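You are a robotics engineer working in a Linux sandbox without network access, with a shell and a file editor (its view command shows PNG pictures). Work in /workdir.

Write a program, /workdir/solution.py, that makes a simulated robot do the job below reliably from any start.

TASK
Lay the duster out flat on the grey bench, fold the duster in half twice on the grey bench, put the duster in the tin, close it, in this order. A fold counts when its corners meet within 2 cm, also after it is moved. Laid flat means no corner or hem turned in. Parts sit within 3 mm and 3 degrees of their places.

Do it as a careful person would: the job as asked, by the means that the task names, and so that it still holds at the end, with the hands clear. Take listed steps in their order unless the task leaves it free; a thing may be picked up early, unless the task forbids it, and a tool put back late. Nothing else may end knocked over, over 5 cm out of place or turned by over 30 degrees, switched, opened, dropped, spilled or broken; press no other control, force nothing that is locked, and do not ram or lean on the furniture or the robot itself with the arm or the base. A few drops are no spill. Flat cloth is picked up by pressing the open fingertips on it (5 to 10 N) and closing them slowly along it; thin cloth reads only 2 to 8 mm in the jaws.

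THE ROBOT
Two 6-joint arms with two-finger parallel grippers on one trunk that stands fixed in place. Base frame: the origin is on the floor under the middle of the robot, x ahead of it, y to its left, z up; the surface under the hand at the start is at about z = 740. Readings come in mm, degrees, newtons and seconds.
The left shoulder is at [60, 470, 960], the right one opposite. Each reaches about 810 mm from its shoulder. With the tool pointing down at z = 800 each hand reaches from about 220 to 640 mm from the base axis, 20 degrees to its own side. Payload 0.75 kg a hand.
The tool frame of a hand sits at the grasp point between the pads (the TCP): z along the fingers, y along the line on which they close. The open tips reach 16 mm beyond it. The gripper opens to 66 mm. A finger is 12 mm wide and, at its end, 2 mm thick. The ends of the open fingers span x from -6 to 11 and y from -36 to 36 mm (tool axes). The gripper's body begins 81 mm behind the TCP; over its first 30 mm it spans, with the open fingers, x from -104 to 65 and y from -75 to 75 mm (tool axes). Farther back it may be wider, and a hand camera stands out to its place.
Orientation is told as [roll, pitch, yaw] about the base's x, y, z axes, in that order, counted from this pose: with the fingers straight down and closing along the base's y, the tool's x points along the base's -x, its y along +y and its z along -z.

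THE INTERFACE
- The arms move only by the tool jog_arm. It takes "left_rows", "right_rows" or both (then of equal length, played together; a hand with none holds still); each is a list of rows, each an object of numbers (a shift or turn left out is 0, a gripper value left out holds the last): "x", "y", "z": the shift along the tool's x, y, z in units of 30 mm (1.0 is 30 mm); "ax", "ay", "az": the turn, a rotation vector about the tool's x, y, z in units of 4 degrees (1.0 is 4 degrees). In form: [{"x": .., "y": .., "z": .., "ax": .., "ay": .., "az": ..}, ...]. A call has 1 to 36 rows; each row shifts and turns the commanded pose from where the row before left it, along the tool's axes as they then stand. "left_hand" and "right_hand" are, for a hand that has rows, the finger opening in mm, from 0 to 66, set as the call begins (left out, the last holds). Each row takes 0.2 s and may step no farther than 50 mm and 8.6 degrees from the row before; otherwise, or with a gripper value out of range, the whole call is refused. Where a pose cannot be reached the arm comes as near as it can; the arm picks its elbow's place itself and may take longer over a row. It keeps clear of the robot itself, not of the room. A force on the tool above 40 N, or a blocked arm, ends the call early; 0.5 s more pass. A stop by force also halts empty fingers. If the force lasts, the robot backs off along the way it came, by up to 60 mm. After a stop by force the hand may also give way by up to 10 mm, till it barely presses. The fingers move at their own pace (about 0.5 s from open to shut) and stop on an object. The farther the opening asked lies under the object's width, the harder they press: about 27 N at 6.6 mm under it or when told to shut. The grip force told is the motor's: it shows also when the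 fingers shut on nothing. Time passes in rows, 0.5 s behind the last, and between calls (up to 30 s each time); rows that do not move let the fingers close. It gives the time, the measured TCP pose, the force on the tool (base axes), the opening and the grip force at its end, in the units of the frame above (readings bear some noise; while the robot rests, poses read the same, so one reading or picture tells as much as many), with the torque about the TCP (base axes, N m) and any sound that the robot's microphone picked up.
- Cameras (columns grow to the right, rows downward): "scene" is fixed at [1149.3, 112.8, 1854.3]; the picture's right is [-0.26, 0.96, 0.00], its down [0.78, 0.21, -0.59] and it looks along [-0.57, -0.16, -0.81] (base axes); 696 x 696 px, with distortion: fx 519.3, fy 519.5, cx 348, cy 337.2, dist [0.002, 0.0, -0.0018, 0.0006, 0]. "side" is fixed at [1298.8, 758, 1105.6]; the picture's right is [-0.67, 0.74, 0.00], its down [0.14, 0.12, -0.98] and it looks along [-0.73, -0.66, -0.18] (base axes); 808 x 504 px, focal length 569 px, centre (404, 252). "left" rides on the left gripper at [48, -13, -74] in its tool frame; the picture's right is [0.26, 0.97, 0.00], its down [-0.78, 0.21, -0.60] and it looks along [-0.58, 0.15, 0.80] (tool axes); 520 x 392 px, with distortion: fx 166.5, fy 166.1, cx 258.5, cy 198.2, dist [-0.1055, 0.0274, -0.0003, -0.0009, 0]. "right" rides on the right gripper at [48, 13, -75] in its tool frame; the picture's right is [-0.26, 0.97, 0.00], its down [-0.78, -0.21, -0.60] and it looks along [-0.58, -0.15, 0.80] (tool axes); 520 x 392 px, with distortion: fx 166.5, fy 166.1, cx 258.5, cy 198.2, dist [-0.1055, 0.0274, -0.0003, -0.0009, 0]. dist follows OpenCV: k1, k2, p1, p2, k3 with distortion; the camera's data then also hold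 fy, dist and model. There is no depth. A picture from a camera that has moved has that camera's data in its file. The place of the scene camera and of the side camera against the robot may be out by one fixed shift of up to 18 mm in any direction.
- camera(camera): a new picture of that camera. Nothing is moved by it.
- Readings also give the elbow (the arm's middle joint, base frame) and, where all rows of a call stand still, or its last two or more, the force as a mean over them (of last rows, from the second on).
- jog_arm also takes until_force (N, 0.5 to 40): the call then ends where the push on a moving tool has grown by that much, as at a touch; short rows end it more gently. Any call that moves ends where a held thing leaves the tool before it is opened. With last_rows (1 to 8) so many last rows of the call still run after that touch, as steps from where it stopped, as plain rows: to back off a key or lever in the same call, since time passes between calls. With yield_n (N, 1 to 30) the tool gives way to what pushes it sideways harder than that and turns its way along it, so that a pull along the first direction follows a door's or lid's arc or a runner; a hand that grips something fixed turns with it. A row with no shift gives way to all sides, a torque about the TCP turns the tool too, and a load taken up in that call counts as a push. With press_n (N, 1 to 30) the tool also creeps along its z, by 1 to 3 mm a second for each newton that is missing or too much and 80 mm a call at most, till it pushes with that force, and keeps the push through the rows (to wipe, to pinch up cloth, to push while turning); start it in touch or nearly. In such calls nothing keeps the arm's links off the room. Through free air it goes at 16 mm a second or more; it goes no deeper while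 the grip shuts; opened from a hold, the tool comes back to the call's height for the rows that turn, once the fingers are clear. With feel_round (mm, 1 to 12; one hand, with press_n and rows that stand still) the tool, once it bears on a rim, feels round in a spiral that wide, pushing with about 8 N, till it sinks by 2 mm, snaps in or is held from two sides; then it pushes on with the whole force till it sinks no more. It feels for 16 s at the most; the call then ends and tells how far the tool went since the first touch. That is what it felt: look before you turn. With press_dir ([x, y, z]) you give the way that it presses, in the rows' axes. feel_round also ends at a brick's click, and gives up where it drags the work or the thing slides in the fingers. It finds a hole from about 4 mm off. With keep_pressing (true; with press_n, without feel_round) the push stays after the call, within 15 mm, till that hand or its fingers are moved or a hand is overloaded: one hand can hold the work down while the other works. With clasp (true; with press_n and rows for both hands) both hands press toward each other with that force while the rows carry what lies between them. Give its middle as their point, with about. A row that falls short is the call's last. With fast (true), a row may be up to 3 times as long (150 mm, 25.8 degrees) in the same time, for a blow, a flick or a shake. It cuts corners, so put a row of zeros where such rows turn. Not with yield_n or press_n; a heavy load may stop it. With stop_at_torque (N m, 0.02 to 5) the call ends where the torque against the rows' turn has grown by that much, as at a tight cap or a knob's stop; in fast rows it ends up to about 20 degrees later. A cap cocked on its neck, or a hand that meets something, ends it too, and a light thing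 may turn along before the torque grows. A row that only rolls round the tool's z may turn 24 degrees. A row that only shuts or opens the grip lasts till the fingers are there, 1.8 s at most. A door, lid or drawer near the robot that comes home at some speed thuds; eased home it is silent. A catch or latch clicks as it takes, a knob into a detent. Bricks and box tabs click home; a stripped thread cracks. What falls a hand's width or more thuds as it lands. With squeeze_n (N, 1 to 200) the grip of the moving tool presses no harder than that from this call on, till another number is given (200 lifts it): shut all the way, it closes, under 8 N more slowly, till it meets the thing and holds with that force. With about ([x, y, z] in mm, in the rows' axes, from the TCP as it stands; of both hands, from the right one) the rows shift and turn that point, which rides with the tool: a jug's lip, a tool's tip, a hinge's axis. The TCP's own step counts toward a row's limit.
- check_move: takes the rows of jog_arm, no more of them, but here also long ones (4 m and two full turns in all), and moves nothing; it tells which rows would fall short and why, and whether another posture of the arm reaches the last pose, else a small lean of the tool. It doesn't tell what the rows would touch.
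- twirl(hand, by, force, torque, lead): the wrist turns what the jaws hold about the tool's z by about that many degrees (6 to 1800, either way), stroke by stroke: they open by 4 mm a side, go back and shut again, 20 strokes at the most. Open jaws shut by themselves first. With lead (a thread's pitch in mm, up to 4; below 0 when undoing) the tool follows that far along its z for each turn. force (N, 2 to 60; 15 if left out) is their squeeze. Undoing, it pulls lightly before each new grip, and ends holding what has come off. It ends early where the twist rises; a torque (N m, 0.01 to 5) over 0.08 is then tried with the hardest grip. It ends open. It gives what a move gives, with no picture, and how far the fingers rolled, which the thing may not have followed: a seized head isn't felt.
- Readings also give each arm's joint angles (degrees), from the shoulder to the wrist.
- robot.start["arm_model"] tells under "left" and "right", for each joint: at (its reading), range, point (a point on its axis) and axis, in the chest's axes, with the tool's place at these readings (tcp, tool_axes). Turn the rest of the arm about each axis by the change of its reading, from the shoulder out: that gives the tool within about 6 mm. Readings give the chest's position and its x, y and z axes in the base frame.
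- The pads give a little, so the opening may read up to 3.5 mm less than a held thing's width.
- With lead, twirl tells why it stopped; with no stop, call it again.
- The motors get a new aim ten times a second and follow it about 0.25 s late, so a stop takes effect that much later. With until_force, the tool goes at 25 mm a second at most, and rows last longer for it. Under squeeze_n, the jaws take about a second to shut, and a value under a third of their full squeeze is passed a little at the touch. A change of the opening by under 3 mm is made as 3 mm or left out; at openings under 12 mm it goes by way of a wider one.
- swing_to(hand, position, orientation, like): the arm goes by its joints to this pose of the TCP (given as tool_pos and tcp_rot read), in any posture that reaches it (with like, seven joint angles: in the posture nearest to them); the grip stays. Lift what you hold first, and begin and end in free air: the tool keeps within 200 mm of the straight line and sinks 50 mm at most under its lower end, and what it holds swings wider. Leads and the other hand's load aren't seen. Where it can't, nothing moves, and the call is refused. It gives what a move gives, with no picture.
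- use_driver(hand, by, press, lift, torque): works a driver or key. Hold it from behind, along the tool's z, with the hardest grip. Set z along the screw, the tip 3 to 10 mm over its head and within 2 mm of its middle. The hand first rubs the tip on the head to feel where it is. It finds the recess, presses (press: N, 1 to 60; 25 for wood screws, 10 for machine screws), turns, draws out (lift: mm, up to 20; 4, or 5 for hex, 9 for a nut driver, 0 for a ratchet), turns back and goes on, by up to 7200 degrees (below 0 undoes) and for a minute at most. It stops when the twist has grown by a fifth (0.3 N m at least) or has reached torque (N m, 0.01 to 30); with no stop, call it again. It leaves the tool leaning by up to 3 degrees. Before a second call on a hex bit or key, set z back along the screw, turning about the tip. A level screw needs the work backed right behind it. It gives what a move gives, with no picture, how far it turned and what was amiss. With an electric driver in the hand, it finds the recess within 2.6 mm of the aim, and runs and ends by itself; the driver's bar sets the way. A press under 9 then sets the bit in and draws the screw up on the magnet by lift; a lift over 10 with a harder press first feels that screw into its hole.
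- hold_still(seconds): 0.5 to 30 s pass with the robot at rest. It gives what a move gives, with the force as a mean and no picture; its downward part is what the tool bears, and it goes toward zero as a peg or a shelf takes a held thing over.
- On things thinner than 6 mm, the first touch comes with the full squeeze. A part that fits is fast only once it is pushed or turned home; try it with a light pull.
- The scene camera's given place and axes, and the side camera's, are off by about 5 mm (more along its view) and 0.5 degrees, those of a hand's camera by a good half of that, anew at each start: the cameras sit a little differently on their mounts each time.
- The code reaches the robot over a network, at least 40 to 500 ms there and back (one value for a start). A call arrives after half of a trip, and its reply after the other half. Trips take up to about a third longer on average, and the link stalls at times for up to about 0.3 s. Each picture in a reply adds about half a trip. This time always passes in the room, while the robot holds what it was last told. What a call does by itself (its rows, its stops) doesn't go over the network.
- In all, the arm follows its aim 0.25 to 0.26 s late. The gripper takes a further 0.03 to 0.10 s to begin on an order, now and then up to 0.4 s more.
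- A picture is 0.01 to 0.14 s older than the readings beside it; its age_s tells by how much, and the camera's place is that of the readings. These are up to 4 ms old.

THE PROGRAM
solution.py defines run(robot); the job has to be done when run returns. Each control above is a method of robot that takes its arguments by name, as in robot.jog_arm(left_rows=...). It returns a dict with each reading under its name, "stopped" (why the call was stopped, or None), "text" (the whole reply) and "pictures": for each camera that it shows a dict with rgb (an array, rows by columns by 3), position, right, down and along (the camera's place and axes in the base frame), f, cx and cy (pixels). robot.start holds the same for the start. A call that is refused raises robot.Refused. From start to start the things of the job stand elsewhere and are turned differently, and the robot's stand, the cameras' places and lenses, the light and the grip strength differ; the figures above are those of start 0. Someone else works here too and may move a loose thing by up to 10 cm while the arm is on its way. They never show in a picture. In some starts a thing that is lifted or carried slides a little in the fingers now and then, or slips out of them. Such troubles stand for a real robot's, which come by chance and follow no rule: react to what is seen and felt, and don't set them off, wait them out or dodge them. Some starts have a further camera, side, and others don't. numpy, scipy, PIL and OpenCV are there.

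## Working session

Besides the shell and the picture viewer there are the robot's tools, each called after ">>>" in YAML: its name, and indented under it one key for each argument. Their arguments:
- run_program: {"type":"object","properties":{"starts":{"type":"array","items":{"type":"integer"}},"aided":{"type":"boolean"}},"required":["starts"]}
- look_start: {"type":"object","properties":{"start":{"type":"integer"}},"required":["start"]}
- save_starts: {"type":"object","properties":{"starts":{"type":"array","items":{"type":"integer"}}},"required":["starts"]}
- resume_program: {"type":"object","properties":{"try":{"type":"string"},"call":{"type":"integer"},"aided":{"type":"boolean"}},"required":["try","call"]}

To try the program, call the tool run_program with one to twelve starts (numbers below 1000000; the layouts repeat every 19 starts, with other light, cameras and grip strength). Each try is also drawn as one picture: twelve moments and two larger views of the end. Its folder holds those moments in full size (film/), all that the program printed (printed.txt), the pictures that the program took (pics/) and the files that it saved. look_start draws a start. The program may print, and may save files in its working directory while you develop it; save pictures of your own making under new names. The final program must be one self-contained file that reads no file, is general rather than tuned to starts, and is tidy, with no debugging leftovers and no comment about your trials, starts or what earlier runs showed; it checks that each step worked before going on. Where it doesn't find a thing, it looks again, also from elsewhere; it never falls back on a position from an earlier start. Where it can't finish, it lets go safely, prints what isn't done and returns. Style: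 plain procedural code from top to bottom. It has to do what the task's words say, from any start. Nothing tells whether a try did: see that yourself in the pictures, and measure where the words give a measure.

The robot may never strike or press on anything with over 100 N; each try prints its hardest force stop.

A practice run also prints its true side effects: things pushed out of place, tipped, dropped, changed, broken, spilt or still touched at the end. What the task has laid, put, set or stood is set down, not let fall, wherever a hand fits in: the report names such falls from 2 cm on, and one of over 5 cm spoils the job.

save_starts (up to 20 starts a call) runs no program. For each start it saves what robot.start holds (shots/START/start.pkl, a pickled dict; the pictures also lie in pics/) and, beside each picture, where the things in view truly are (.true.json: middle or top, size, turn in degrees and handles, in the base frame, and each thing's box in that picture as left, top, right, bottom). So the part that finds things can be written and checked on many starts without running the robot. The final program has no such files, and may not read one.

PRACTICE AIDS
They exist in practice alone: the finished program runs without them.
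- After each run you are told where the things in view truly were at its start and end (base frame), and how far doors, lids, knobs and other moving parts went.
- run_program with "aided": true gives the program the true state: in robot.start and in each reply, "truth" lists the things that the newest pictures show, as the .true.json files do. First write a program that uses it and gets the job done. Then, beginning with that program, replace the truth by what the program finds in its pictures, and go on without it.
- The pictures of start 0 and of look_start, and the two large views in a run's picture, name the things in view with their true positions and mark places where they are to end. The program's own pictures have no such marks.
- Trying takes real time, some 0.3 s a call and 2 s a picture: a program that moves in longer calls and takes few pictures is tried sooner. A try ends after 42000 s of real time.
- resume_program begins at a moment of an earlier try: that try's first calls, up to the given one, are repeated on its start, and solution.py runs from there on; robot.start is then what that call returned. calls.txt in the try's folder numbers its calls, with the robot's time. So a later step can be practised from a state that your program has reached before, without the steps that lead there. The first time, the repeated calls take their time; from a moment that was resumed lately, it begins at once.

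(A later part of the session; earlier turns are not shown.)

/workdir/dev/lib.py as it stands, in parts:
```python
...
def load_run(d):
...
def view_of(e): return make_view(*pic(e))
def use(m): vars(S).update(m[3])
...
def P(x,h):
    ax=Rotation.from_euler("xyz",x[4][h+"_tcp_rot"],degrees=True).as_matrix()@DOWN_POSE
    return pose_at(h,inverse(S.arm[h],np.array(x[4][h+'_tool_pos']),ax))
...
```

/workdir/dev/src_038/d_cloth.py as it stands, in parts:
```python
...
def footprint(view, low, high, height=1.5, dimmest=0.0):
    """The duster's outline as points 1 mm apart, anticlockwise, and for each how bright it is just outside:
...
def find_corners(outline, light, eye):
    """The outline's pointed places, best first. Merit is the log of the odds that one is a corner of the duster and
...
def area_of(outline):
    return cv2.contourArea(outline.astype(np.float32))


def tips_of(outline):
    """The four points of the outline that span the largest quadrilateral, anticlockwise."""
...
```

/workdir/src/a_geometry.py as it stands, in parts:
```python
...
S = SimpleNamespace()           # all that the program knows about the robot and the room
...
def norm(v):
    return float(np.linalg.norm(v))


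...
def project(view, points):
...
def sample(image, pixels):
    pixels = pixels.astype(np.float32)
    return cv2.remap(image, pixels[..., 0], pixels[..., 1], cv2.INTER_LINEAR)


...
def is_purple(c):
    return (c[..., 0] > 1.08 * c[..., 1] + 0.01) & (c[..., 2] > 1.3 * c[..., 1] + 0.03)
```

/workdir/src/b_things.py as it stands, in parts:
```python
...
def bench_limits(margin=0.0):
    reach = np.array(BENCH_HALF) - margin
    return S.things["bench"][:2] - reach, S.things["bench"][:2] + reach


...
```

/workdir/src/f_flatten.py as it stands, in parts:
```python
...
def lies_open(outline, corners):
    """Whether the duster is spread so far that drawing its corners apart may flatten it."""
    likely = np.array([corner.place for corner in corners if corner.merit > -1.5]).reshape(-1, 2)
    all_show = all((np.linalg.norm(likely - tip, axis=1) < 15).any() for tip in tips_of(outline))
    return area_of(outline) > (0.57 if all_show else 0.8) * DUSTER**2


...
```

```bash
cd /workdir; cat dev/lays.py dev/sees.py | head -40; python3 dev/sees.py 8 038_start10 038_start8
```

```text
# per lay: which true corners were tucked before and after
exec(open('/workdir/dev/lib.py').read())
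import re
def status(log,e):
    use(e); c=[x for x in log if x[0]=='call' and x[1]<=e[1] and 'scene' in x[4]['pictures']][-1]; v=view_of(c)
    o=footprint(v,*bench_limits(-30.))[0]
    if o is None: return None
    D=e[4]['duster']; C=np.array(D['own_corners']); P=C[:,:2]+S.things['tin'][:2]-e[4]['tin']['centre'][:2]
    hull=cv2.convexHull(o.astype(np.float32))
    for _ in range(2):
        near=np.array([o[np.linalg.norm(o-p,axis=1).argmin()] for p in P]); 
    cs=find_corners(o,footprint(v,*bench_limits(-30.))[1],v.place)
    d=np.array([min([norm(c.place-p) for c in cs]+[99]) for p in P])
    return D['lies_open'],d,C[:,2]-740
for r in sys.argv[1:]:
  for d in sorted(glob.glob(f'/workdir/runs/{r}*')):
    log=load_run(d.split('/')[-1]); prev=None; act=''; out=[]
    for e in log:
        if e[0]=='say':
            m=re.search(r'pair (\S+) . c(\d)/(\d+) . c(\d)/(\d+)',e[2])
            if m: act=f"{'>' if m[1][0]=='1' else '<'}{m[2]}{m[4]}"
            elif 'smooth' in e[2]: act='s'
            elif 'drag' in e[2]: act='D'
        if e[0]=='mark' and e[2]=='see':
            st=status(log,e)
            if st is None: continue
            bad=''.join(str(k) for k in range(4) if st[1][k]>15)
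            out.append(f"{act} {st[0]*100:.0f}"+(f"[{bad}]" if bad and st[0]>0.7 else '*' if st[0]>0.7 else '')); act='|'
    print(d[-7:],' '.join(out))
# usage: sees.py cols run[:first:last] ...   plan views round the duster at every look
exec(open('dev/lib.py').read())
L=[]; cols=int(sys.argv[1]); W=1500//cols
for spec in sys.argv[2:]:
    run,a,b=(spec.split(':')+['0','99999'])[:3] if ':' not in spec else spec.split(':'); log=load_run(run); prev=''
    for e in log:
        if e[0]=='say' and ('pair' in e[2] or 'smooth' in e[2] or 'drag' in e[2]): prev=' '.join(e[2].split()[2:]).replace('pair ','').replace('.0 ',' ')[:24]
        if e[0]=='mark' and e[2] in('see',) and int(a)<=e[1]<=int(b):
            use(e); c=[x for x in log if x[0]=='call' and x[1]<=e[1] and 'scene' in x[4]['pictures']][-1]; v=view_of(c); st=340/W
            o=footprint(v,*bench_limits(-30.))[0]
            if o is None: continue
```

View /workdir/pics/m.png

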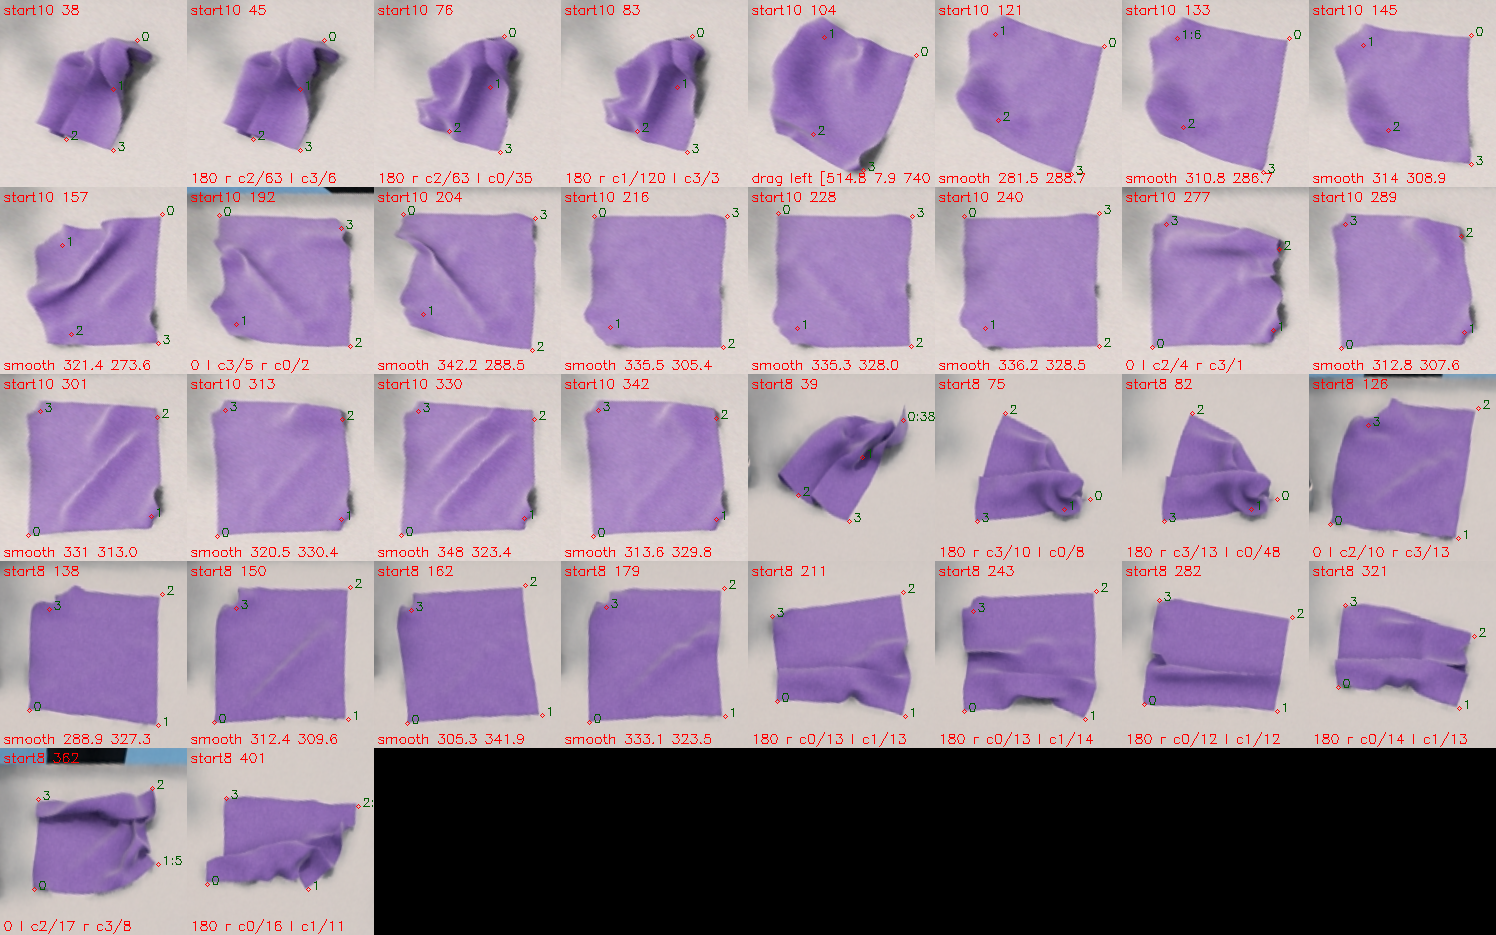

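```bash
cd /workdir; python3 dev/lays.py 037 036; python3 dev/sees.py 8 038_start1 038_start5 038_start17:230:999
```

```text
_start0  34 >20 46 <12 88* s 87* s 98* s 99* s 100* | 50 | 27 | 28 | 28 D 35 >03 44 <21 38 >03 39
_start1  33 >20 38 >20 37 <03 33 >20 38 >23 81[2] <01 79* >23 77* <01 74*
start12  43 >30 59 <12 68 <12 53 >30 70 <23 78[3] <12 71* >30 69 <12 74*
start13  39 >23 91* s 100* s 100* | 52 | 28 | 28 | 28 D 44 <10 55 >32 37 <10 31 >01 51
start15  38 >30 47 <12 34 >30 54 <12 74[012] >30 77[0123] >30 46 >31 94[13] s 97[013] | 52
start16  43 >30 81* s 87* s 100* | 52 | 28 | 30 | 30 D 34 >03 46 >12 68 <30 90* s 90* s 100* | 51
_start3  43 >20 41 <02 46 >21 54 <10 97[3] s 95[3] s 100[3] s 100[3] s 100[3] <10 85[3] >32 87[3] s 90[3] s 85* <10 54
_start4  35 >23 64 <01 63 >12 71[2] >12 41 <30 35 >12 39 >13 37 <30 52 >12 46 <30 46
_start5  31 >20 33 <03 51 >23 87* s 100* s 96* s 100* >23 70 >23 68 >23 70 >23 62
_start6  33 >23 88[0] s 96[0] | 56 | 56 >10 83* <01 78[0] >23 90[0] s 100* | 90* s 100[0] s 100* | 51 | 27
_start8  41 >30 79[01] >30 88* s 92* s 100* | 51 | 32 | 32 <23 38 >21 46 >21 64 >21 72*
_start9  36 >30 36 >20 39 >23 41 D 32 >13 37 >13 37 <01 43 >23 75[23] <01 88* s 100* s 100* | 52
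_start0  34 >20 52 <01 78[3] <12 77[3] <12 93[3]
start13  39 >23 68 <30 93[0] >12 70 | 70 >03 72[12]
start15  38 >30 89[1] >30 73[03] | 73[013] >21 80[12] | 76[1] >30 80[023]
start16  43 >30 98[3] <12 100[12] | 92[1] <03 84[3] | 77[3]
start17  35 >23 92[12] <30 84[013] | 75[013] <21 89[1] | 89[01]
start18  33 <02 45 >21 74[2] <10 76[01] | 76[01]
_start3  43 >20 50 <03 92[1] >23 99[1] | 94[1] <32 84[23] | 76[23]
_start4  35 >23 76[1] <30 85[0] | 85[0] <21 93[012] | 89[012] <30 73[3] | 73[3]
_start6  33 >23 69 <30 88* >12 100[1]
_start7  42 >30 100* <12 100[2] | 94* >21 72[0123] | 72[0123] >30 77[013] | 77[013]
_start8  41 <02 51 >21 100* >21 71[12] | 71[12] >30 92*
```

View /workdir/pics/m.png

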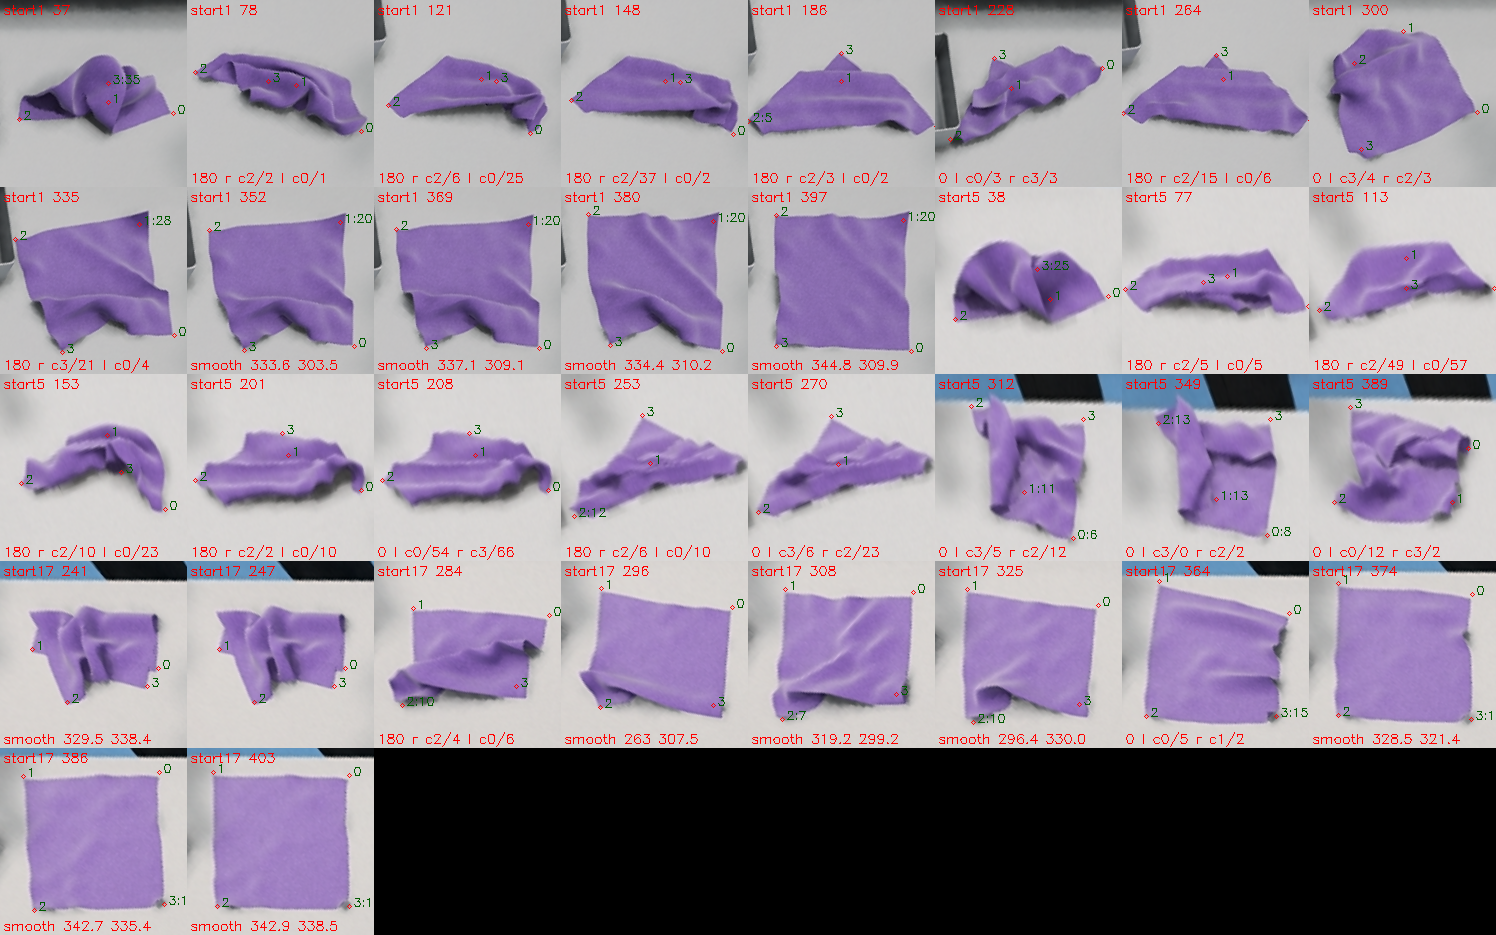

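```bash
cd /workdir; python3 - <<'EOF'
exec(open('/workdir/dev/lib.py').read())
import re
rows=[]
for d in sorted(glob.glob('/workdir/runs/03[78]*')):
    log=load_run(d.split('/')[-1]); cur=None
    for e in log:
        if e[0]=='say':
            m=re.search(r'pair (\S+) . c(\d)/(\d+) . c(\d)/(\d+)',e[2])
            if m: cur=[d[-11:],e[1],m[1][:-2],m[2]+m[4],max(int(m[3]),int(m[5]))]
        if e[0]=='note' and cur and e[2][0]=='taut': cur.insert(0,round(e[2][1]))
        if e[0]=='note' and cur and e[2][0]=='lay': cur+=[round(e[2][1]),round(e[2][2]),e[2][3]]
        if e[0]=='mark' and e[2]=='see' and cur:
            if len(cur)>7: rows.append(cur+[e[4]['duster']['lies_open']])
            cur=None
for r in sorted(rows,key=lambda r:r[0]): print(*r)
EOF
```

```text
64 /037_start8 217 0 23 128 525 318 [ 36  54 150 164] 0.38
64 038_start11 216 0 32 174 525 318 [  1  30  82 167] 0.35
68 038_start11 325 180 21 122 230 451 [ 11  11 157 178] 0.48
85 038_start14 265 180 21 100 230 451 [118 134 150 212] 0.22
93 038_start18 324 0 31 92 525 318 [ 45  93 134 136] 0.26
96 /037_start0 274 180 03 69 230 451 [ 94 190 202 206] 0.44
96 038_start11 252 180 21 110 230 451 [ 32  35 183 219] 0.56
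105 038_start18 285 180 30 92 230 451 [101 115 129 147] 0.28
106 /037_start4 82 0 01 11 525 318 [  1   4 160 165] 0.63
112 038_start11 292 0 03 85 525 318 [  5  42 135 160] 0.48
119 038_start18 359 180 02 32 230 451 [ 76 148 152 162] 0.38
124 /038_start4 45 180 23 9 230 451 [ 12  26 173 182] 0.54
125 037_start16 216 180 03 9 230 451 [ 50 155 202 210] 0.46
138 /038_start1 264 0 32 4 525 318 [  1  66 141 188] 0.76
140 038_start11 78 180 23 27 230 451 [ 26  45 160 163] 0.67
143 /038_start4 95 0 01 9 525 318 [ 11  15 172 180] 0.59
148 038_start11 38 180 23 4 230 451 [  5  14 168 169] 0.73
149 037_start13 38 180 23 12 230 451 [  1   7 170 178] 0.91
151 /037_start9 261 180 23 51 230 451 [ 30  36 155 177] 0.75
154 /037_start9 226 0 01 41 525 318 [ 99 102 128 149] 0.43
155 /037_start0 303 0 21 39 525 318 [155 163 190 201] 0.38
156 /037_start4 164 180 12 43 230 451 [ 43  95 155 178] 0.41
168 037_start13 204 0 10 127 525 318 [ 31 158 179 183] 0.55
169 038_start17 48 180 23 7 230 451 [-24  12 160 172] 0.8
172 /037_start4 37 180 23 11 230 451 [  6  16 181 183] 0.64
173 /037_start0 340 180 03 63 230 451 [165 178 191 208] 0.39
173 /038_start8 39 180 30 10 230 451 [ 21 105 177 200] 0.46
174 037_start12 236 0 12 14 525 318 [  1  20 178 204] 0.71
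175 /037_start4 111 180 12 13 230 451 [ 23  61 169 187] 0.71
178 /038_start9 62 180 23 12 230 451 [ 25  25 172 187] 0.85
181 037_start16 247 180 12 8 230 451 [ 13  33 175 196] 0.68
182 /038_start8 82 0 23 13 525 318 [  8  26 151 176] 0.91
184 037_start15 251 180 31 6 230 451 [  1  39 176 188] 0.94
186 /037_start6 38 180 23 9 230 451 [  1  65 160 188] 0.88
187 /037_start3 124 180 21 32 230 451 [ 20 140 150 177] 0.54
188 /038_start8 362 180 01 16 230 451 [ 22  77 177 185] 0.59
190 037_start15 144 0 12 5 525 318 [ 23  43 153 172] 0.74
190 038_start14 112 0 03 4 525 318 [ 28  46 166 171] 0.66
191 037_start12 142 180 30 12 230 451 [ 17  77 175 188] 0.7
191 037_start16 37 180 30 6 230 451 [ 29  39 188 198] 0.81
191 /038_start5 312 0 32 2 538 331 [  8  96 165 169] 0.57
192 /037_start5 111 180 23 10 230 451 [ 36  38 151 166] 0.87
193 /037_start4 320 180 12 35 230 451 [ 55 105 105 195] 0.46
193 /038_start1 186 0 03 3 525 318 [ 55 167 170 190] 0.42
194 /037_start3 279 180 32 34 230 451 [ 10  36 167 169] 0.87
195 /038_start5 270 0 32 12 538 331 [ 12 107 174 174] 0.56
199 037_start12 197 0 23 9 525 318 [ 12  28 165 176] 0.78
199 /037_start8 252 180 21 15 230 451 [140 151 172 204] 0.46
200 /037_start4 288 0 30 32 525 318 [ 26  91 174 176] 0.52
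201 /037_start4 199 0 30 65 525 318 [123 141 170 175] 0.35
202 037_start12 39 180 30 10 230 451 [ 45  90 145 154] 0.59
202 037_start12 72 0 12 13 525 318 [ 21  33 154 162] 0.68
202 037_start16 281 0 30 6 525 318 [  3  36 149 157] 0.9
203 /037_start3 342 0 10 12 525 318 [ 24  73 160 181] 0.54
204 /037_start0 90 0 12 7 525 318 [  5  22 171 172] 0.88
204 /037_start3 249 0 10 11 525 318 [  3  21 157 167] 0.85
205 037_start15 183 180 30 9 230 451 [ 17  52 172 195] 0.77
205 /038_start5 349 0 03 12 538 331 [ 20  33 158 169] 0.64
207 /037_start1 184 180 23 16 230 451 [  2  45 164 166] 0.81
207 037_start12 109 0 12 43 525 318 [ 54  86 147 148] 0.53
207 037_start15 37 180 30 4 230 451 [ 74  76 153 179] 0.47
207 /037_start5 301 180 23 12 230 451 [ 37 105 152 178] 0.62
207 /037_start6 174 0 01 9 525 318 [ 15  16 174 184] 0.78
208 037_start13 245 180 32 14 230 451 [131 170 177 200] 0.37
208 037_start13 279 0 10 73 525 318 [109 162 186 200] 0.31
208 /037_start5 188 180 23 13 230 451 [  8   9 172 174] 0.7
208 038_start14 37 0 02 79 525 318 [ 19  74 193 213] 0.53
208 038_start14 75 180 21 5 230 451 [ 32 136 152 173] 0.53
209 038_start10 157 0 30 5 525 318 [  5  35 164 170] 0.91
210 037_start13 321 180 01 14 230 451 [149 185 204 220] 0.51
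210 /037_start3 155 0 10 14 525 318 [  4  12 157 176] 0.97
210 /037_start8 39 180 30 13 230 451 [ 13  86 135 166] 0.79
210 /038_start9 201 180 23 10 230 451 [  8  35 169 171] 0.74
211 /038_start8 321 0 23 17 525 318 [  8  57 129 164] 0.6
211 /038_start9 115 0 01 6 525 318 [  1   9 160 173] 0.8
212 /037_start1 263 180 23 5 230 451 [ 10  24 160 172] 0.77
212 /037_start1 296 0 01 6 525 318 [ 29  29 149 187] 0.74
212 /037_start9 298 0 01 7 525 318 [  6   9 164 166] 0.88
213 /037_start1 227 0 01 4 525 318 [ 24  27 170 184] 0.79
213 /037_start5 269 180 23 12 230 451 [ 19 107 171 178] 0.7
213 038_start17 247 180 20 6 230 451 [ 15  70 126 187] 0.64
214 /037_start5 227 180 23 12 230 451 [ 14 111 178 188] 0.68
214 038_start18 100 180 21 4 230 451 [  6  50 170 171] 0.86
215 037_start12 283 180 30 14 230 451 [  8   9 172 173] 0.69
215 037_start15 112 180 30 19 230 451 [ 30 120 153 177] 0.54
215 038_start17 325 0 01 5 540 333 [  1   7 161 162] 0.94
215 /038_start8 211 180 01 14 230 451 [ 23  63 142 180] 0.87
216 /038_start2 37 180 30 11 230 451 [ 31  82 163 187] 0.73
217 037_start12 318 0 12 12 525 318 [ 17  44 164 168] 0.74
217 /037_start8 287 180 21 15 230 451 [ 27 170 177 181] 0.64
217 /038_start1 300 180 30 21 230 451 [ 16  54 152 166] 0.83
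218 /038_start8 243 180 01 12 230 451 [ 28  51 156 180] 0.78
219 /037_start8 85 180 30 14 230 451 [ 34  56 161 171] 0.88
220 /037_start6 206 180 23 10 230 451 [ 15  25 173 176] 0.9
220 /038_start8 282 180 01 14 230 451 [ 42 102 161 176] 0.6
221 /037_start9 174 180 13 46 230 451 [ 58  77 142 160] 0.37
222 /038_start7 46 180 30 2 230 451 [ 39  69 151 173] 0.52
222 /038_start7 166 0 12 4 525 318 [ 14  14 169 174] 0.85
223 /038_start8 179 180 01 13 230 451 [ 23  30 177 184] 0.77
224 038_start10 240 0 23 4 525 318 [  1  38 167 173] 0.89
226 /038_start5 113 180 20 23 230 451 [ 86 107 147 173] 0.35
227 038_start18 46 0 02 58 525 318 [ 12 108 163 203] 0.5
229 037_start15 78 0 12 4 525 318 [ 63 147 170 174] 0.34
229 /037_start8 321 180 21 16 230 451 [ 36  38 158 169] 0.72
231 /037_start6 134 180 10 12 230 451 [  1  30 160 208] 0.83
233 037_start15 217 180 30 7 230 451 [ 46 108 170 182] 0.46
236 /037_start1 107 0 03 85 525 318 [ 69  92 193 208] 0.33
236 /038_start7 123 180 30 16 230 451 [ 30  55 138 151] 0.64
240 /037_start3 37 180 20 52 230 451 [ 68  80 150 152] 0.41
252 /037_start3 79 0 02 49 525 318 [  1  99 156 168] 0.46
256 /038_start1 78 180 20 25 230 451 [ 55  76 152 156] 0.39
259 /038_start7 80 0 12 3 525 318 [103 114 154 168] 0.5
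267 /038_start1 228 180 20 15 230 451 [ 32  85 156 201] 0.52
286 /037_start1 141 180 20 28 230 451 [ 52  69 170 172] 0.38
289 /037_start5 72 0 03 48 538 331 [ 38  87 163 176] 0.51
292 /037_start0 37 180 20 34 230 451 [ 29  93 176 178] 0.46
292 /038_start1 148 180 20 3 230 451 [ 36  99 167 179] 0.52
298 /038_start5 153 180 20 10 230 451 [ 34  98 175 177] 0.46
304 /038_start5 38 180 20 5 230 451 [ 65  70 175 183] 0.45
306 /037_start5 32 180 20 10 230 451 [ 54  57 155 187] 0.33
307 /038_start5 77 180 20 57 230 451 [ 78  89 192 195] 0.44
316 /037_start1 37 180 20 5 230 451 [ 56  56 153 174] 0.38
316 /038_start1 37 180 20 2 230 451 [ 56  63 153 174] 0.4
316 /038_start5 208 180 20 10 230 451 [  9 123 136 161] 0.44
```

```bash
cd /workdir; cat dev/cache.py | head -30; cat > dev/t33.py <<'EOF'
exec(open('/workdir/dev/lib.py').read())
rows=[]; H=[]
for d in sorted(glob.glob('/workdir/runs/03[78]*')):
    log=load_run(d.split('/')[-1]); act=''
    for i,e in enumerate(log):
        if e[0]=='say' and ('pair' in e[2] or 'smooth' in e[2]): act=e[2].split()[2]
        if e[0]=='mark' and e[2]=='see':
            if act=='pair':
                use(e); c=[x for x in log[:i] if x[0]=='call' and 'scene' in x[4]['pictures']][-1]; v=view_of(c)
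                o,l=footprint(v,*bench_limits(-30.))
                if o is None or area_of(o)<0.5*245**2: continue
                cs=find_corners(o,l,v.place); tips=tips_of(o)
                Pt=np.array(e[4]['duster']['own_corners'])[:,:2]+S.things['tin'][:2]-e[4]['tin']['centre'][:2]
                dt=np.linalg.norm(tips[:,None]-Pt[None],axis=2).min(1)
                m=np.sort([max([c.merit for c in cs if norm(c.place-t)<15]+[-9]) for t in tips])
                rows.append((area_of(o)/245**2,d[-11:],e[1],f'fill {area_of(tips)/area_of(o):.2f}',np.sort(np.linalg.norm(tips-np.roll(tips,1,0),axis=1)).round(),m,'TRUE' if dt.max()<24 else 'no  ',np.sort(dt).round(),lies_open(o,cs)))
            act=''
        if e[0]=='note' and e[2][0]=='lay':
            use([m for m in log[:i] if m[0]=='mark'][-1]); c=[x for x in log[:i] if x[0]=='call' and 'scene' in x[4]['pictures']][-1]; v=view_of(c)
            j=[x for x in log[:i] if x[0]=='call' and x[2]=='jog_arm'][-1]; a,b=P(j,'left')[0],P(j,'right')[0]
            zs=np.arange(-60,200,2.); ys=np.arange(b[1]-40,a[1]+40,2.); Z,Y=np.meshgrid(zs,ys,indexing='ij')
            im=sample(v.image,project(v,np.stack([np.full(Z.shape,(a[0]+b[0])/2),Y,Z+740],-1))); w=is_purple(im).sum(1)*2
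            H.append((int(e[2][3][0]),round(e[2][1]),int(zs[np.argmax(w>8)]),int(zs[np.argmax(w>40)]),round((a[2]+b[2])/2-740)))
for r in sorted(rows,key=lambda r:r[0]): print(f'{r[0]:.2f}',*r[1:])
H=np.array(sorted(H))
for x in (230,525): print(x,[tuple(map(int,h[[0,2]])) for h in H if abs(h[1]-x)<30])
EOF
python3 dev/t33.py
```

```text
# collects every SEE of the given runs: (run, call, state, view, truth)
exec(open('/workdir/dev/lib.py').read())
import os
def sees(*runs):
    out=[]
    for r in runs:
        for d in sorted(glob.glob(f'/workdir/runs/{r}*')):
            try: log=load_run(d.split('/')[-1])
            except Exception: continue
            last=None
            for e in log:
                if e[0]=='call' and e[2]=='camera' and e[3]['camera']=='scene': last=e
                if e[0]=='mark' and e[2]=='see' and last is not None and e[1]-last[1]<=1 and 'duster' in e[4]:
                    out.append((d.split('/')[-1],e[1],e,last))
    return out
def seen(item):
    use(item[2]); v=view_of(item[3]); return v
0.50 037_start15 144 fill 0.93 [ 91. 161. 217. 234.] [-1.7  0.1  0.9  2.5] no   [10. 11. 24. 25.] False
0.51 038_start11 292 fill 0.88 [113. 137. 205. 232.] [-9.  -2.3 -1.3  0.2] no   [  6.  17.  89. 102.] False
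0.52 /038_start4 95 fill 1.07 [145. 171. 173. 274.] [-0.9 -0.3  0.7  1.8] no   [ 3.  4. 12. 61.] False
0.52 037_start12 142 fill 1.02 [148. 156. 204. 217.] [-0.1 -0.   1.4  2.8] no   [ 4.  5. 11. 48.] False
0.52 /037_start4 320 fill 0.87 [147. 153. 155. 218.] [-9.  -9.   0.6  2.7] TRUE [ 3.  8. 22. 24.] False
0.55 /038_start8 321 fill 0.94 [135. 142. 217. 228.] [-1.1  0.1  0.6  2.1] TRUE [ 3.  6. 10. 12.] False
0.55 /038_start8 401 fill 0.97 [154. 174. 184. 234.] [-0.4  0.9  1.8  2.8] TRUE [1. 5. 6. 8.] False
0.55 037_start12 72 fill 0.94 [116. 160. 225. 230.] [0.4 0.6 1.4 2.8] TRUE [ 1.  4. 12. 13.] False
0.56 /037_start5 341 fill 1.03 [152. 157. 219. 228.] [-0.4  0.2  0.3  3.1] TRUE [ 5.  7. 16. 17.] False
0.56 037_start13 245 fill 0.91 [129. 136. 225. 235.] [-2.8  0.   1.   1.1] no   [  5.   7.  60. 110.] False
0.56 /038_start5 312 fill 0.96 [150. 184. 200. 203.] [-3.1  0.5  1.   1.4] no   [ 6.  8. 11. 65.] False
0.57 038_start14 75 fill 0.94 [ 95. 192. 234. 234.] [-1.  -0.9  0.9  1.9] no   [ 6. 10. 27. 90.] False
0.58 /038_start4 143 fill 1.04 [156. 169. 212. 239.] [-0.6  0.4  0.9  3.6] no   [ 6.  9. 12. 40.] True
0.58 /038_start8 362 fill 0.89 [154. 154. 200. 208.] [-9.  -1.4 -0.9  0.1] no   [ 2.  5.  5. 33.] False
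0.58 /038_start7 166 fill 0.99 [125. 174. 227. 238.] [-3.2  0.4  0.8  1.9] TRUE [ 2.  6. 10. 18.] False
0.58 /037_start4 82 fill 0.95 [164. 175. 190. 201.] [-2.3 -0.8  0.4  1.1] no   [ 6. 11. 12. 88.] False
0.58 /038_start5 389 fill 0.91 [140. 169. 201. 215.] [-9.  -1.  -0.7 -0. ] TRUE [ 6. 10. 19. 20.] False
0.59 038_start17 284 fill 1.02 [147. 164. 234. 238.] [0.4 0.4 2.2 2.9] no   [ 5. 11. 17. 24.] True
0.59 /038_start5 349 fill 0.92 [155. 186. 192. 205.] [-9.  -0.3 -0.1  0.1] no   [ 9. 13. 18. 69.] False
0.59 038_start14 144 fill 1.02 [138. 203. 211. 221.] [-0.2 -0.1  0.1  1.2] TRUE [ 8.  9.  9. 12.] True
0.62 038_start11 116 fill 0.89 [139. 161. 215. 231.] [1.  1.  1.2 3.1] TRUE [ 3.  6.  8. 18.] True
0.62 /037_start4 111 fill 0.93 [164. 165. 197. 227.] [-4.  -0.4  0.4  1.6] no   [ 7.  9. 27. 56.] False
0.63 /037_start8 321 fill 0.91 [127. 197. 204. 230.] [-3.5 -0.6  2.4  2.8] no   [  2.   3.   9. 103.] False
0.64 /037_start8 362 fill 0.95 [161. 170. 218. 230.] [-0.9 -0.5  0.5  2.2] TRUE [ 3.  6.  9. 22.] True
0.65 037_start12 318 fill 0.95 [156. 159. 233. 235.] [-0.8 -0.2  0.8  1.5] TRUE [ 6. 10. 12. 12.] True
0.66 037_start16 281 fill 0.89 [158. 158. 216. 227.] [-0.6  0.4  0.7  1.6] TRUE [ 3.  8. 10. 22.] True
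0.66 /037_start5 269 fill 0.88 [133. 196. 197. 232.] [-9.   0.4  1.3  1.5] no   [ 2.  8.  8. 43.] False
0.66 037_start12 109 fill 0.98 [174. 179. 211. 240.] [0.4 0.5 1.8 2.4] no   [ 1.  5. 12. 49.] True
0.66 /037_start5 227 fill 0.94 [156. 159. 234. 238.] [0.1 1.1 1.9 3. ] TRUE [ 3.  6.  9. 11.] True
0.67 037_start12 197 fill 1.04 [171. 206. 213. 237.] [-0.7 -0.1  1.1  2.8] TRUE [ 5.  8. 16. 18.] True
0.67 /037_start4 164 fill 0.91 [147. 186. 220. 224.] [-9.  -0.   0.1  3.3] TRUE [ 8.  8. 15. 17.] False
0.68 038_start11 78 fill 0.91 [175. 188. 192. 223.] [-9.   0.6  1.1  3.6] TRUE [ 5.  6.  8. 23.] False
0.68 /037_start5 301 fill 0.90 [131. 203. 210. 239.] [-9.  -0.   1.8  3. ] no   [ 4.  9. 10. 27.] False
0.69 /037_start9 298 fill 0.92 [173. 176. 213. 230.] [-1.5  0.4  0.6  1.3] no   [ 3.  9. 14. 53.] True
0.69 /038_start9 232 fill 0.99 [170. 182. 234. 234.] [0.4 1.4 1.5 3.4] TRUE [ 3.  4.  9. 10.] True
0.70 037_start12 352 fill 0.99 [176. 186. 224. 237.] [-1.9  0.2  1.9  2.6] TRUE [ 3.  4.  9. 11.] False
0.70 037_start15 183 fill 0.94 [176. 192. 199. 232.] [0.  0.5 0.5 1.9] TRUE [12. 13. 16. 19.] True
0.70 /038_start2 86 fill 0.94 [171. 173. 226. 236.] [0.2 1.4 2.2 2.4] TRUE [ 1.  4. 10. 10.] True
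0.71 /038_start1 300 fill 0.79 [152. 184. 189. 215.] [-9.  -3.  -1.6 -0.1] no   [ 8. 17. 38. 55.] False
0.71 037_start12 283 fill 0.99 [192. 194. 204. 238.] [-0.8 -0.1  2.3  3. ] TRUE [ 4.  6.  9. 11.] True
0.72 /037_start1 328 fill 0.96 [161. 205. 224. 239.] [0.3 0.6 0.7 3. ] TRUE [1. 2. 6. 8.] True
0.73 /038_start8 211 fill 0.95 [150. 216. 227. 231.] [-2.3  0.7  2.8  3.2] TRUE [3. 3. 9. 9.] False
0.73 /038_start8 282 fill 0.94 [168. 185. 234. 234.] [-1.8  1.1  2.6  2.6] TRUE [ 2.  4.  9. 10.] False
0.73 037_start15 217 fill 0.93 [134. 223. 233. 235.] [0.9 1.3 1.9 2.2] TRUE [13. 13. 20. 21.] True
0.74 /037_start6 206 fill 0.97 [154. 209. 231. 245.] [-0.9  1.5  1.9  3.3] no   [ 4. 12. 18. 57.] True
0.74 037_start12 236 fill 0.85 [176. 183. 186. 237.] [-9.  -4.7  0.7  1.7] no   [ 9. 10. 44. 45.] False
0.75 /037_start8 85 fill 0.94 [165. 213. 222. 231.] [-1.9  1.1  2.2  2.9] no   [ 3.  6. 17. 63.] False
0.75 /037_start1 296 fill 0.96 [164. 204. 232. 240.] [0.7 0.8 1.7 2.9] TRUE [1. 2. 7. 9.] True
0.75 /037_start1 263 fill 0.98 [180. 204. 227. 237.] [0.9 1.  1.  3.4] TRUE [1. 3. 7. 8.] True
0.76 038_start17 90 fill 1.00 [187. 211. 225. 237.] [0.4 0.9 2.  2.8] TRUE [ 4.  9. 12. 21.] True
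0.77 /037_start6 174 fill 1.00 [191. 208. 223. 240.] [-0.3  0.6  2.5  2.9] TRUE [ 7.  7.  8. 15.] True
0.78 /038_start9 150 fill 0.94 [197. 201. 211. 234.] [-0.1  0.5  1.1  3.6] TRUE [4. 8. 8. 8.] True
0.78 /037_start1 227 fill 0.93 [166. 217. 228. 231.] [-0.3  1.3  1.5  1.5] TRUE [ 2.  7.  9. 21.] True
0.78 /038_start1 335 fill 1.03 [203. 215. 225. 243.] [0.2 0.2 1.  1.4] no   [ 1.  7.  8. 27.] True
0.79 /038_start9 115 fill 0.93 [189. 194. 229. 234.] [-9.   0.5  1.5  1.8] no   [ 4.  9.  9. 39.] False
0.79 /038_start8 243 fill 0.96 [201. 215. 218. 224.] [-1.7  1.2  2.8  2.9] TRUE [ 5.  7.  9. 23.] False
0.80 /037_start3 279 fill 0.92 [175. 219. 223. 225.] [-9.  -1.6 -0.4  0.9] TRUE [ 7.  8.  9. 12.] False
0.80 038_start10 104 fill 0.82 [169. 197. 211. 224.] [-9.  -0.9 -0.4  3. ] no   [ 8.  9. 48. 71.] True
0.81 037_start16 86 fill 0.95 [189. 204. 235. 237.] [0.6 1.3 2.3 3.7] TRUE [ 2.  8.  8. 10.] True
0.81 /038_start7 207 fill 0.98 [205. 217. 218. 237.] [-0.   0.7  0.9  3.6] TRUE [2. 5. 6. 7.] True
0.81 038_start18 135 fill 1.00 [186. 228. 234. 240.] [0.5 0.8 1.3 2.8] TRUE [1. 6. 7. 9.] True
0.82 /037_start6 84 fill 0.99 [205. 208. 228. 240.] [-2.8  1.   3.   3.1] TRUE [ 8. 10. 14. 18.] True
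0.82 /037_start3 313 fill 0.88 [188. 200. 217. 235.] [-9.   0.3  1.1  1.6] no   [ 4.  9.  9. 33.] True
0.82 /037_start5 148 fill 0.96 [204. 221. 223. 227.] [0.2 1.2 2.  3. ] TRUE [ 4.  8.  9. 12.] True
0.83 /037_start8 121 fill 0.96 [197. 223. 228. 228.] [0.6 0.7 3.1 3.1] TRUE [ 3.  6.  9. 10.] True
0.84 038_start10 277 fill 0.89 [187. 216. 219. 226.] [-2.  -1.5  0.8  1.7] TRUE [ 4. 19. 20. 21.] True
0.85 /037_start0 134 fill 0.98 [212. 217. 229. 237.] [-0.2  0.5  2.7  2.8] TRUE [ 3.  9.  9. 12.] True
0.85 /037_start6 244 fill 0.97 [207. 209. 235. 242.] [0.7 1.  2.3 2.9] TRUE [ 5.  8. 14. 17.] True
0.86 /038_start8 126 fill 0.89 [191. 218. 225. 230.] [-4.3  0.4  0.7  2.4] no   [ 5.  8. 10. 29.] True
0.86 /037_start9 333 fill 0.98 [212. 220. 231. 236.] [0.3 0.5 0.7 1.4] TRUE [4. 5. 6. 7.] True
0.87 037_start13 76 fill 0.96 [193. 232. 233. 239.] [0.5 1.4 1.8 3.3] TRUE [1. 4. 9. 9.] True
0.87 038_start17 364 fill 0.91 [194. 215. 231. 236.] [-1.8 -0.7  0.7  0.8] no   [ 6.  9. 10. 24.] True
0.88 037_start16 322 fill 0.89 [187. 220. 229. 239.] [-0.5  0.   1.4  3.3] TRUE [2. 4. 8. 9.] True
0.89 037_start15 284 fill 0.95 [214. 218. 234. 235.] [0.1 1.  1.7 3. ] TRUE [11. 13. 18. 18.] True
0.89 038_start10 192 fill 0.88 [210. 214. 220. 228.] [-3.4 -1.2 -0.   4. ] TRUE [ 5.  5. 17. 22.] True
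0.91 /037_start3 193 fill 0.90 [211. 218. 225. 235.] [-1.8 -1.2  0.9  1. ] TRUE [ 5.  8. 10. 14.] True
230 [(-24, -2), (1, -8), (1, -6), (1, 2), (1, 24), (2, -6), (5, -6), (6, 18), (6, 20), (8, 4), (8, 6), (8, 12), (9, 16), (10, 2), (10, 8), (10, 12), (11, -2), (12, 52), (13, 0), (13, 12), (13, 30), (14, 22), (15, 10), (15, 22), (16, 8), (17, 24), (17, 32), (19, 30), (20, 42), (21, 30), (22, 16), (23, 20), (23, 32), (23, 32), (25, 28), (26, 28), (27, 46), (28, 34), (29, 6), (29, 44), (30, 20), (30, 26), (30, 42), (31, 22), (32, 30), (32, 32), (32, 36), (34, 24), (34, 54), (36, 30), (36, 36), (36, 44), (37, 48), (39, 58), (42, 26), (43, 40), (45, 50), (46, 54), (50, 48), (52, 60), (54, 58), (55, 30), (55, 68), (56, 46), (56, 48), (58, 30), (65, 66), (68, 68), (74, 62), (76, 54), (78, 100), (86, 72), (94, 88), (101, 80), (118, 98), (131, 106), (140, 134), (149, 150), (165, 100)]
525 [(1, -28), (1, -20), (1, -18), (1, -10), (1, -10), (1, 4), (1, 10), (1, 10), (1, 6), (1, 14), (2, -18), (3, -8), (3, 4), (4, -2), (5, -12), (5, -10), (5, 16), (6, 0), (7, -6), (8, -12), (8, 0), (8, -2), (11, -20), (12, -8), (12, 2), (12, 8), (14, 0), (15, 6), (17, -26), (19, 18), (20, 6), (21, 16), (23, 16), (24, 12), (24, 14), (26, 14), (28, 22), (29, 0), (31, -16), (36, 16), (38, 44), (45, 96), (54, 28), (55, 22), (63, 70), (69, 86), (99, 48), (103, 96), (109, 114), (123, 118), (155, 54)]
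```

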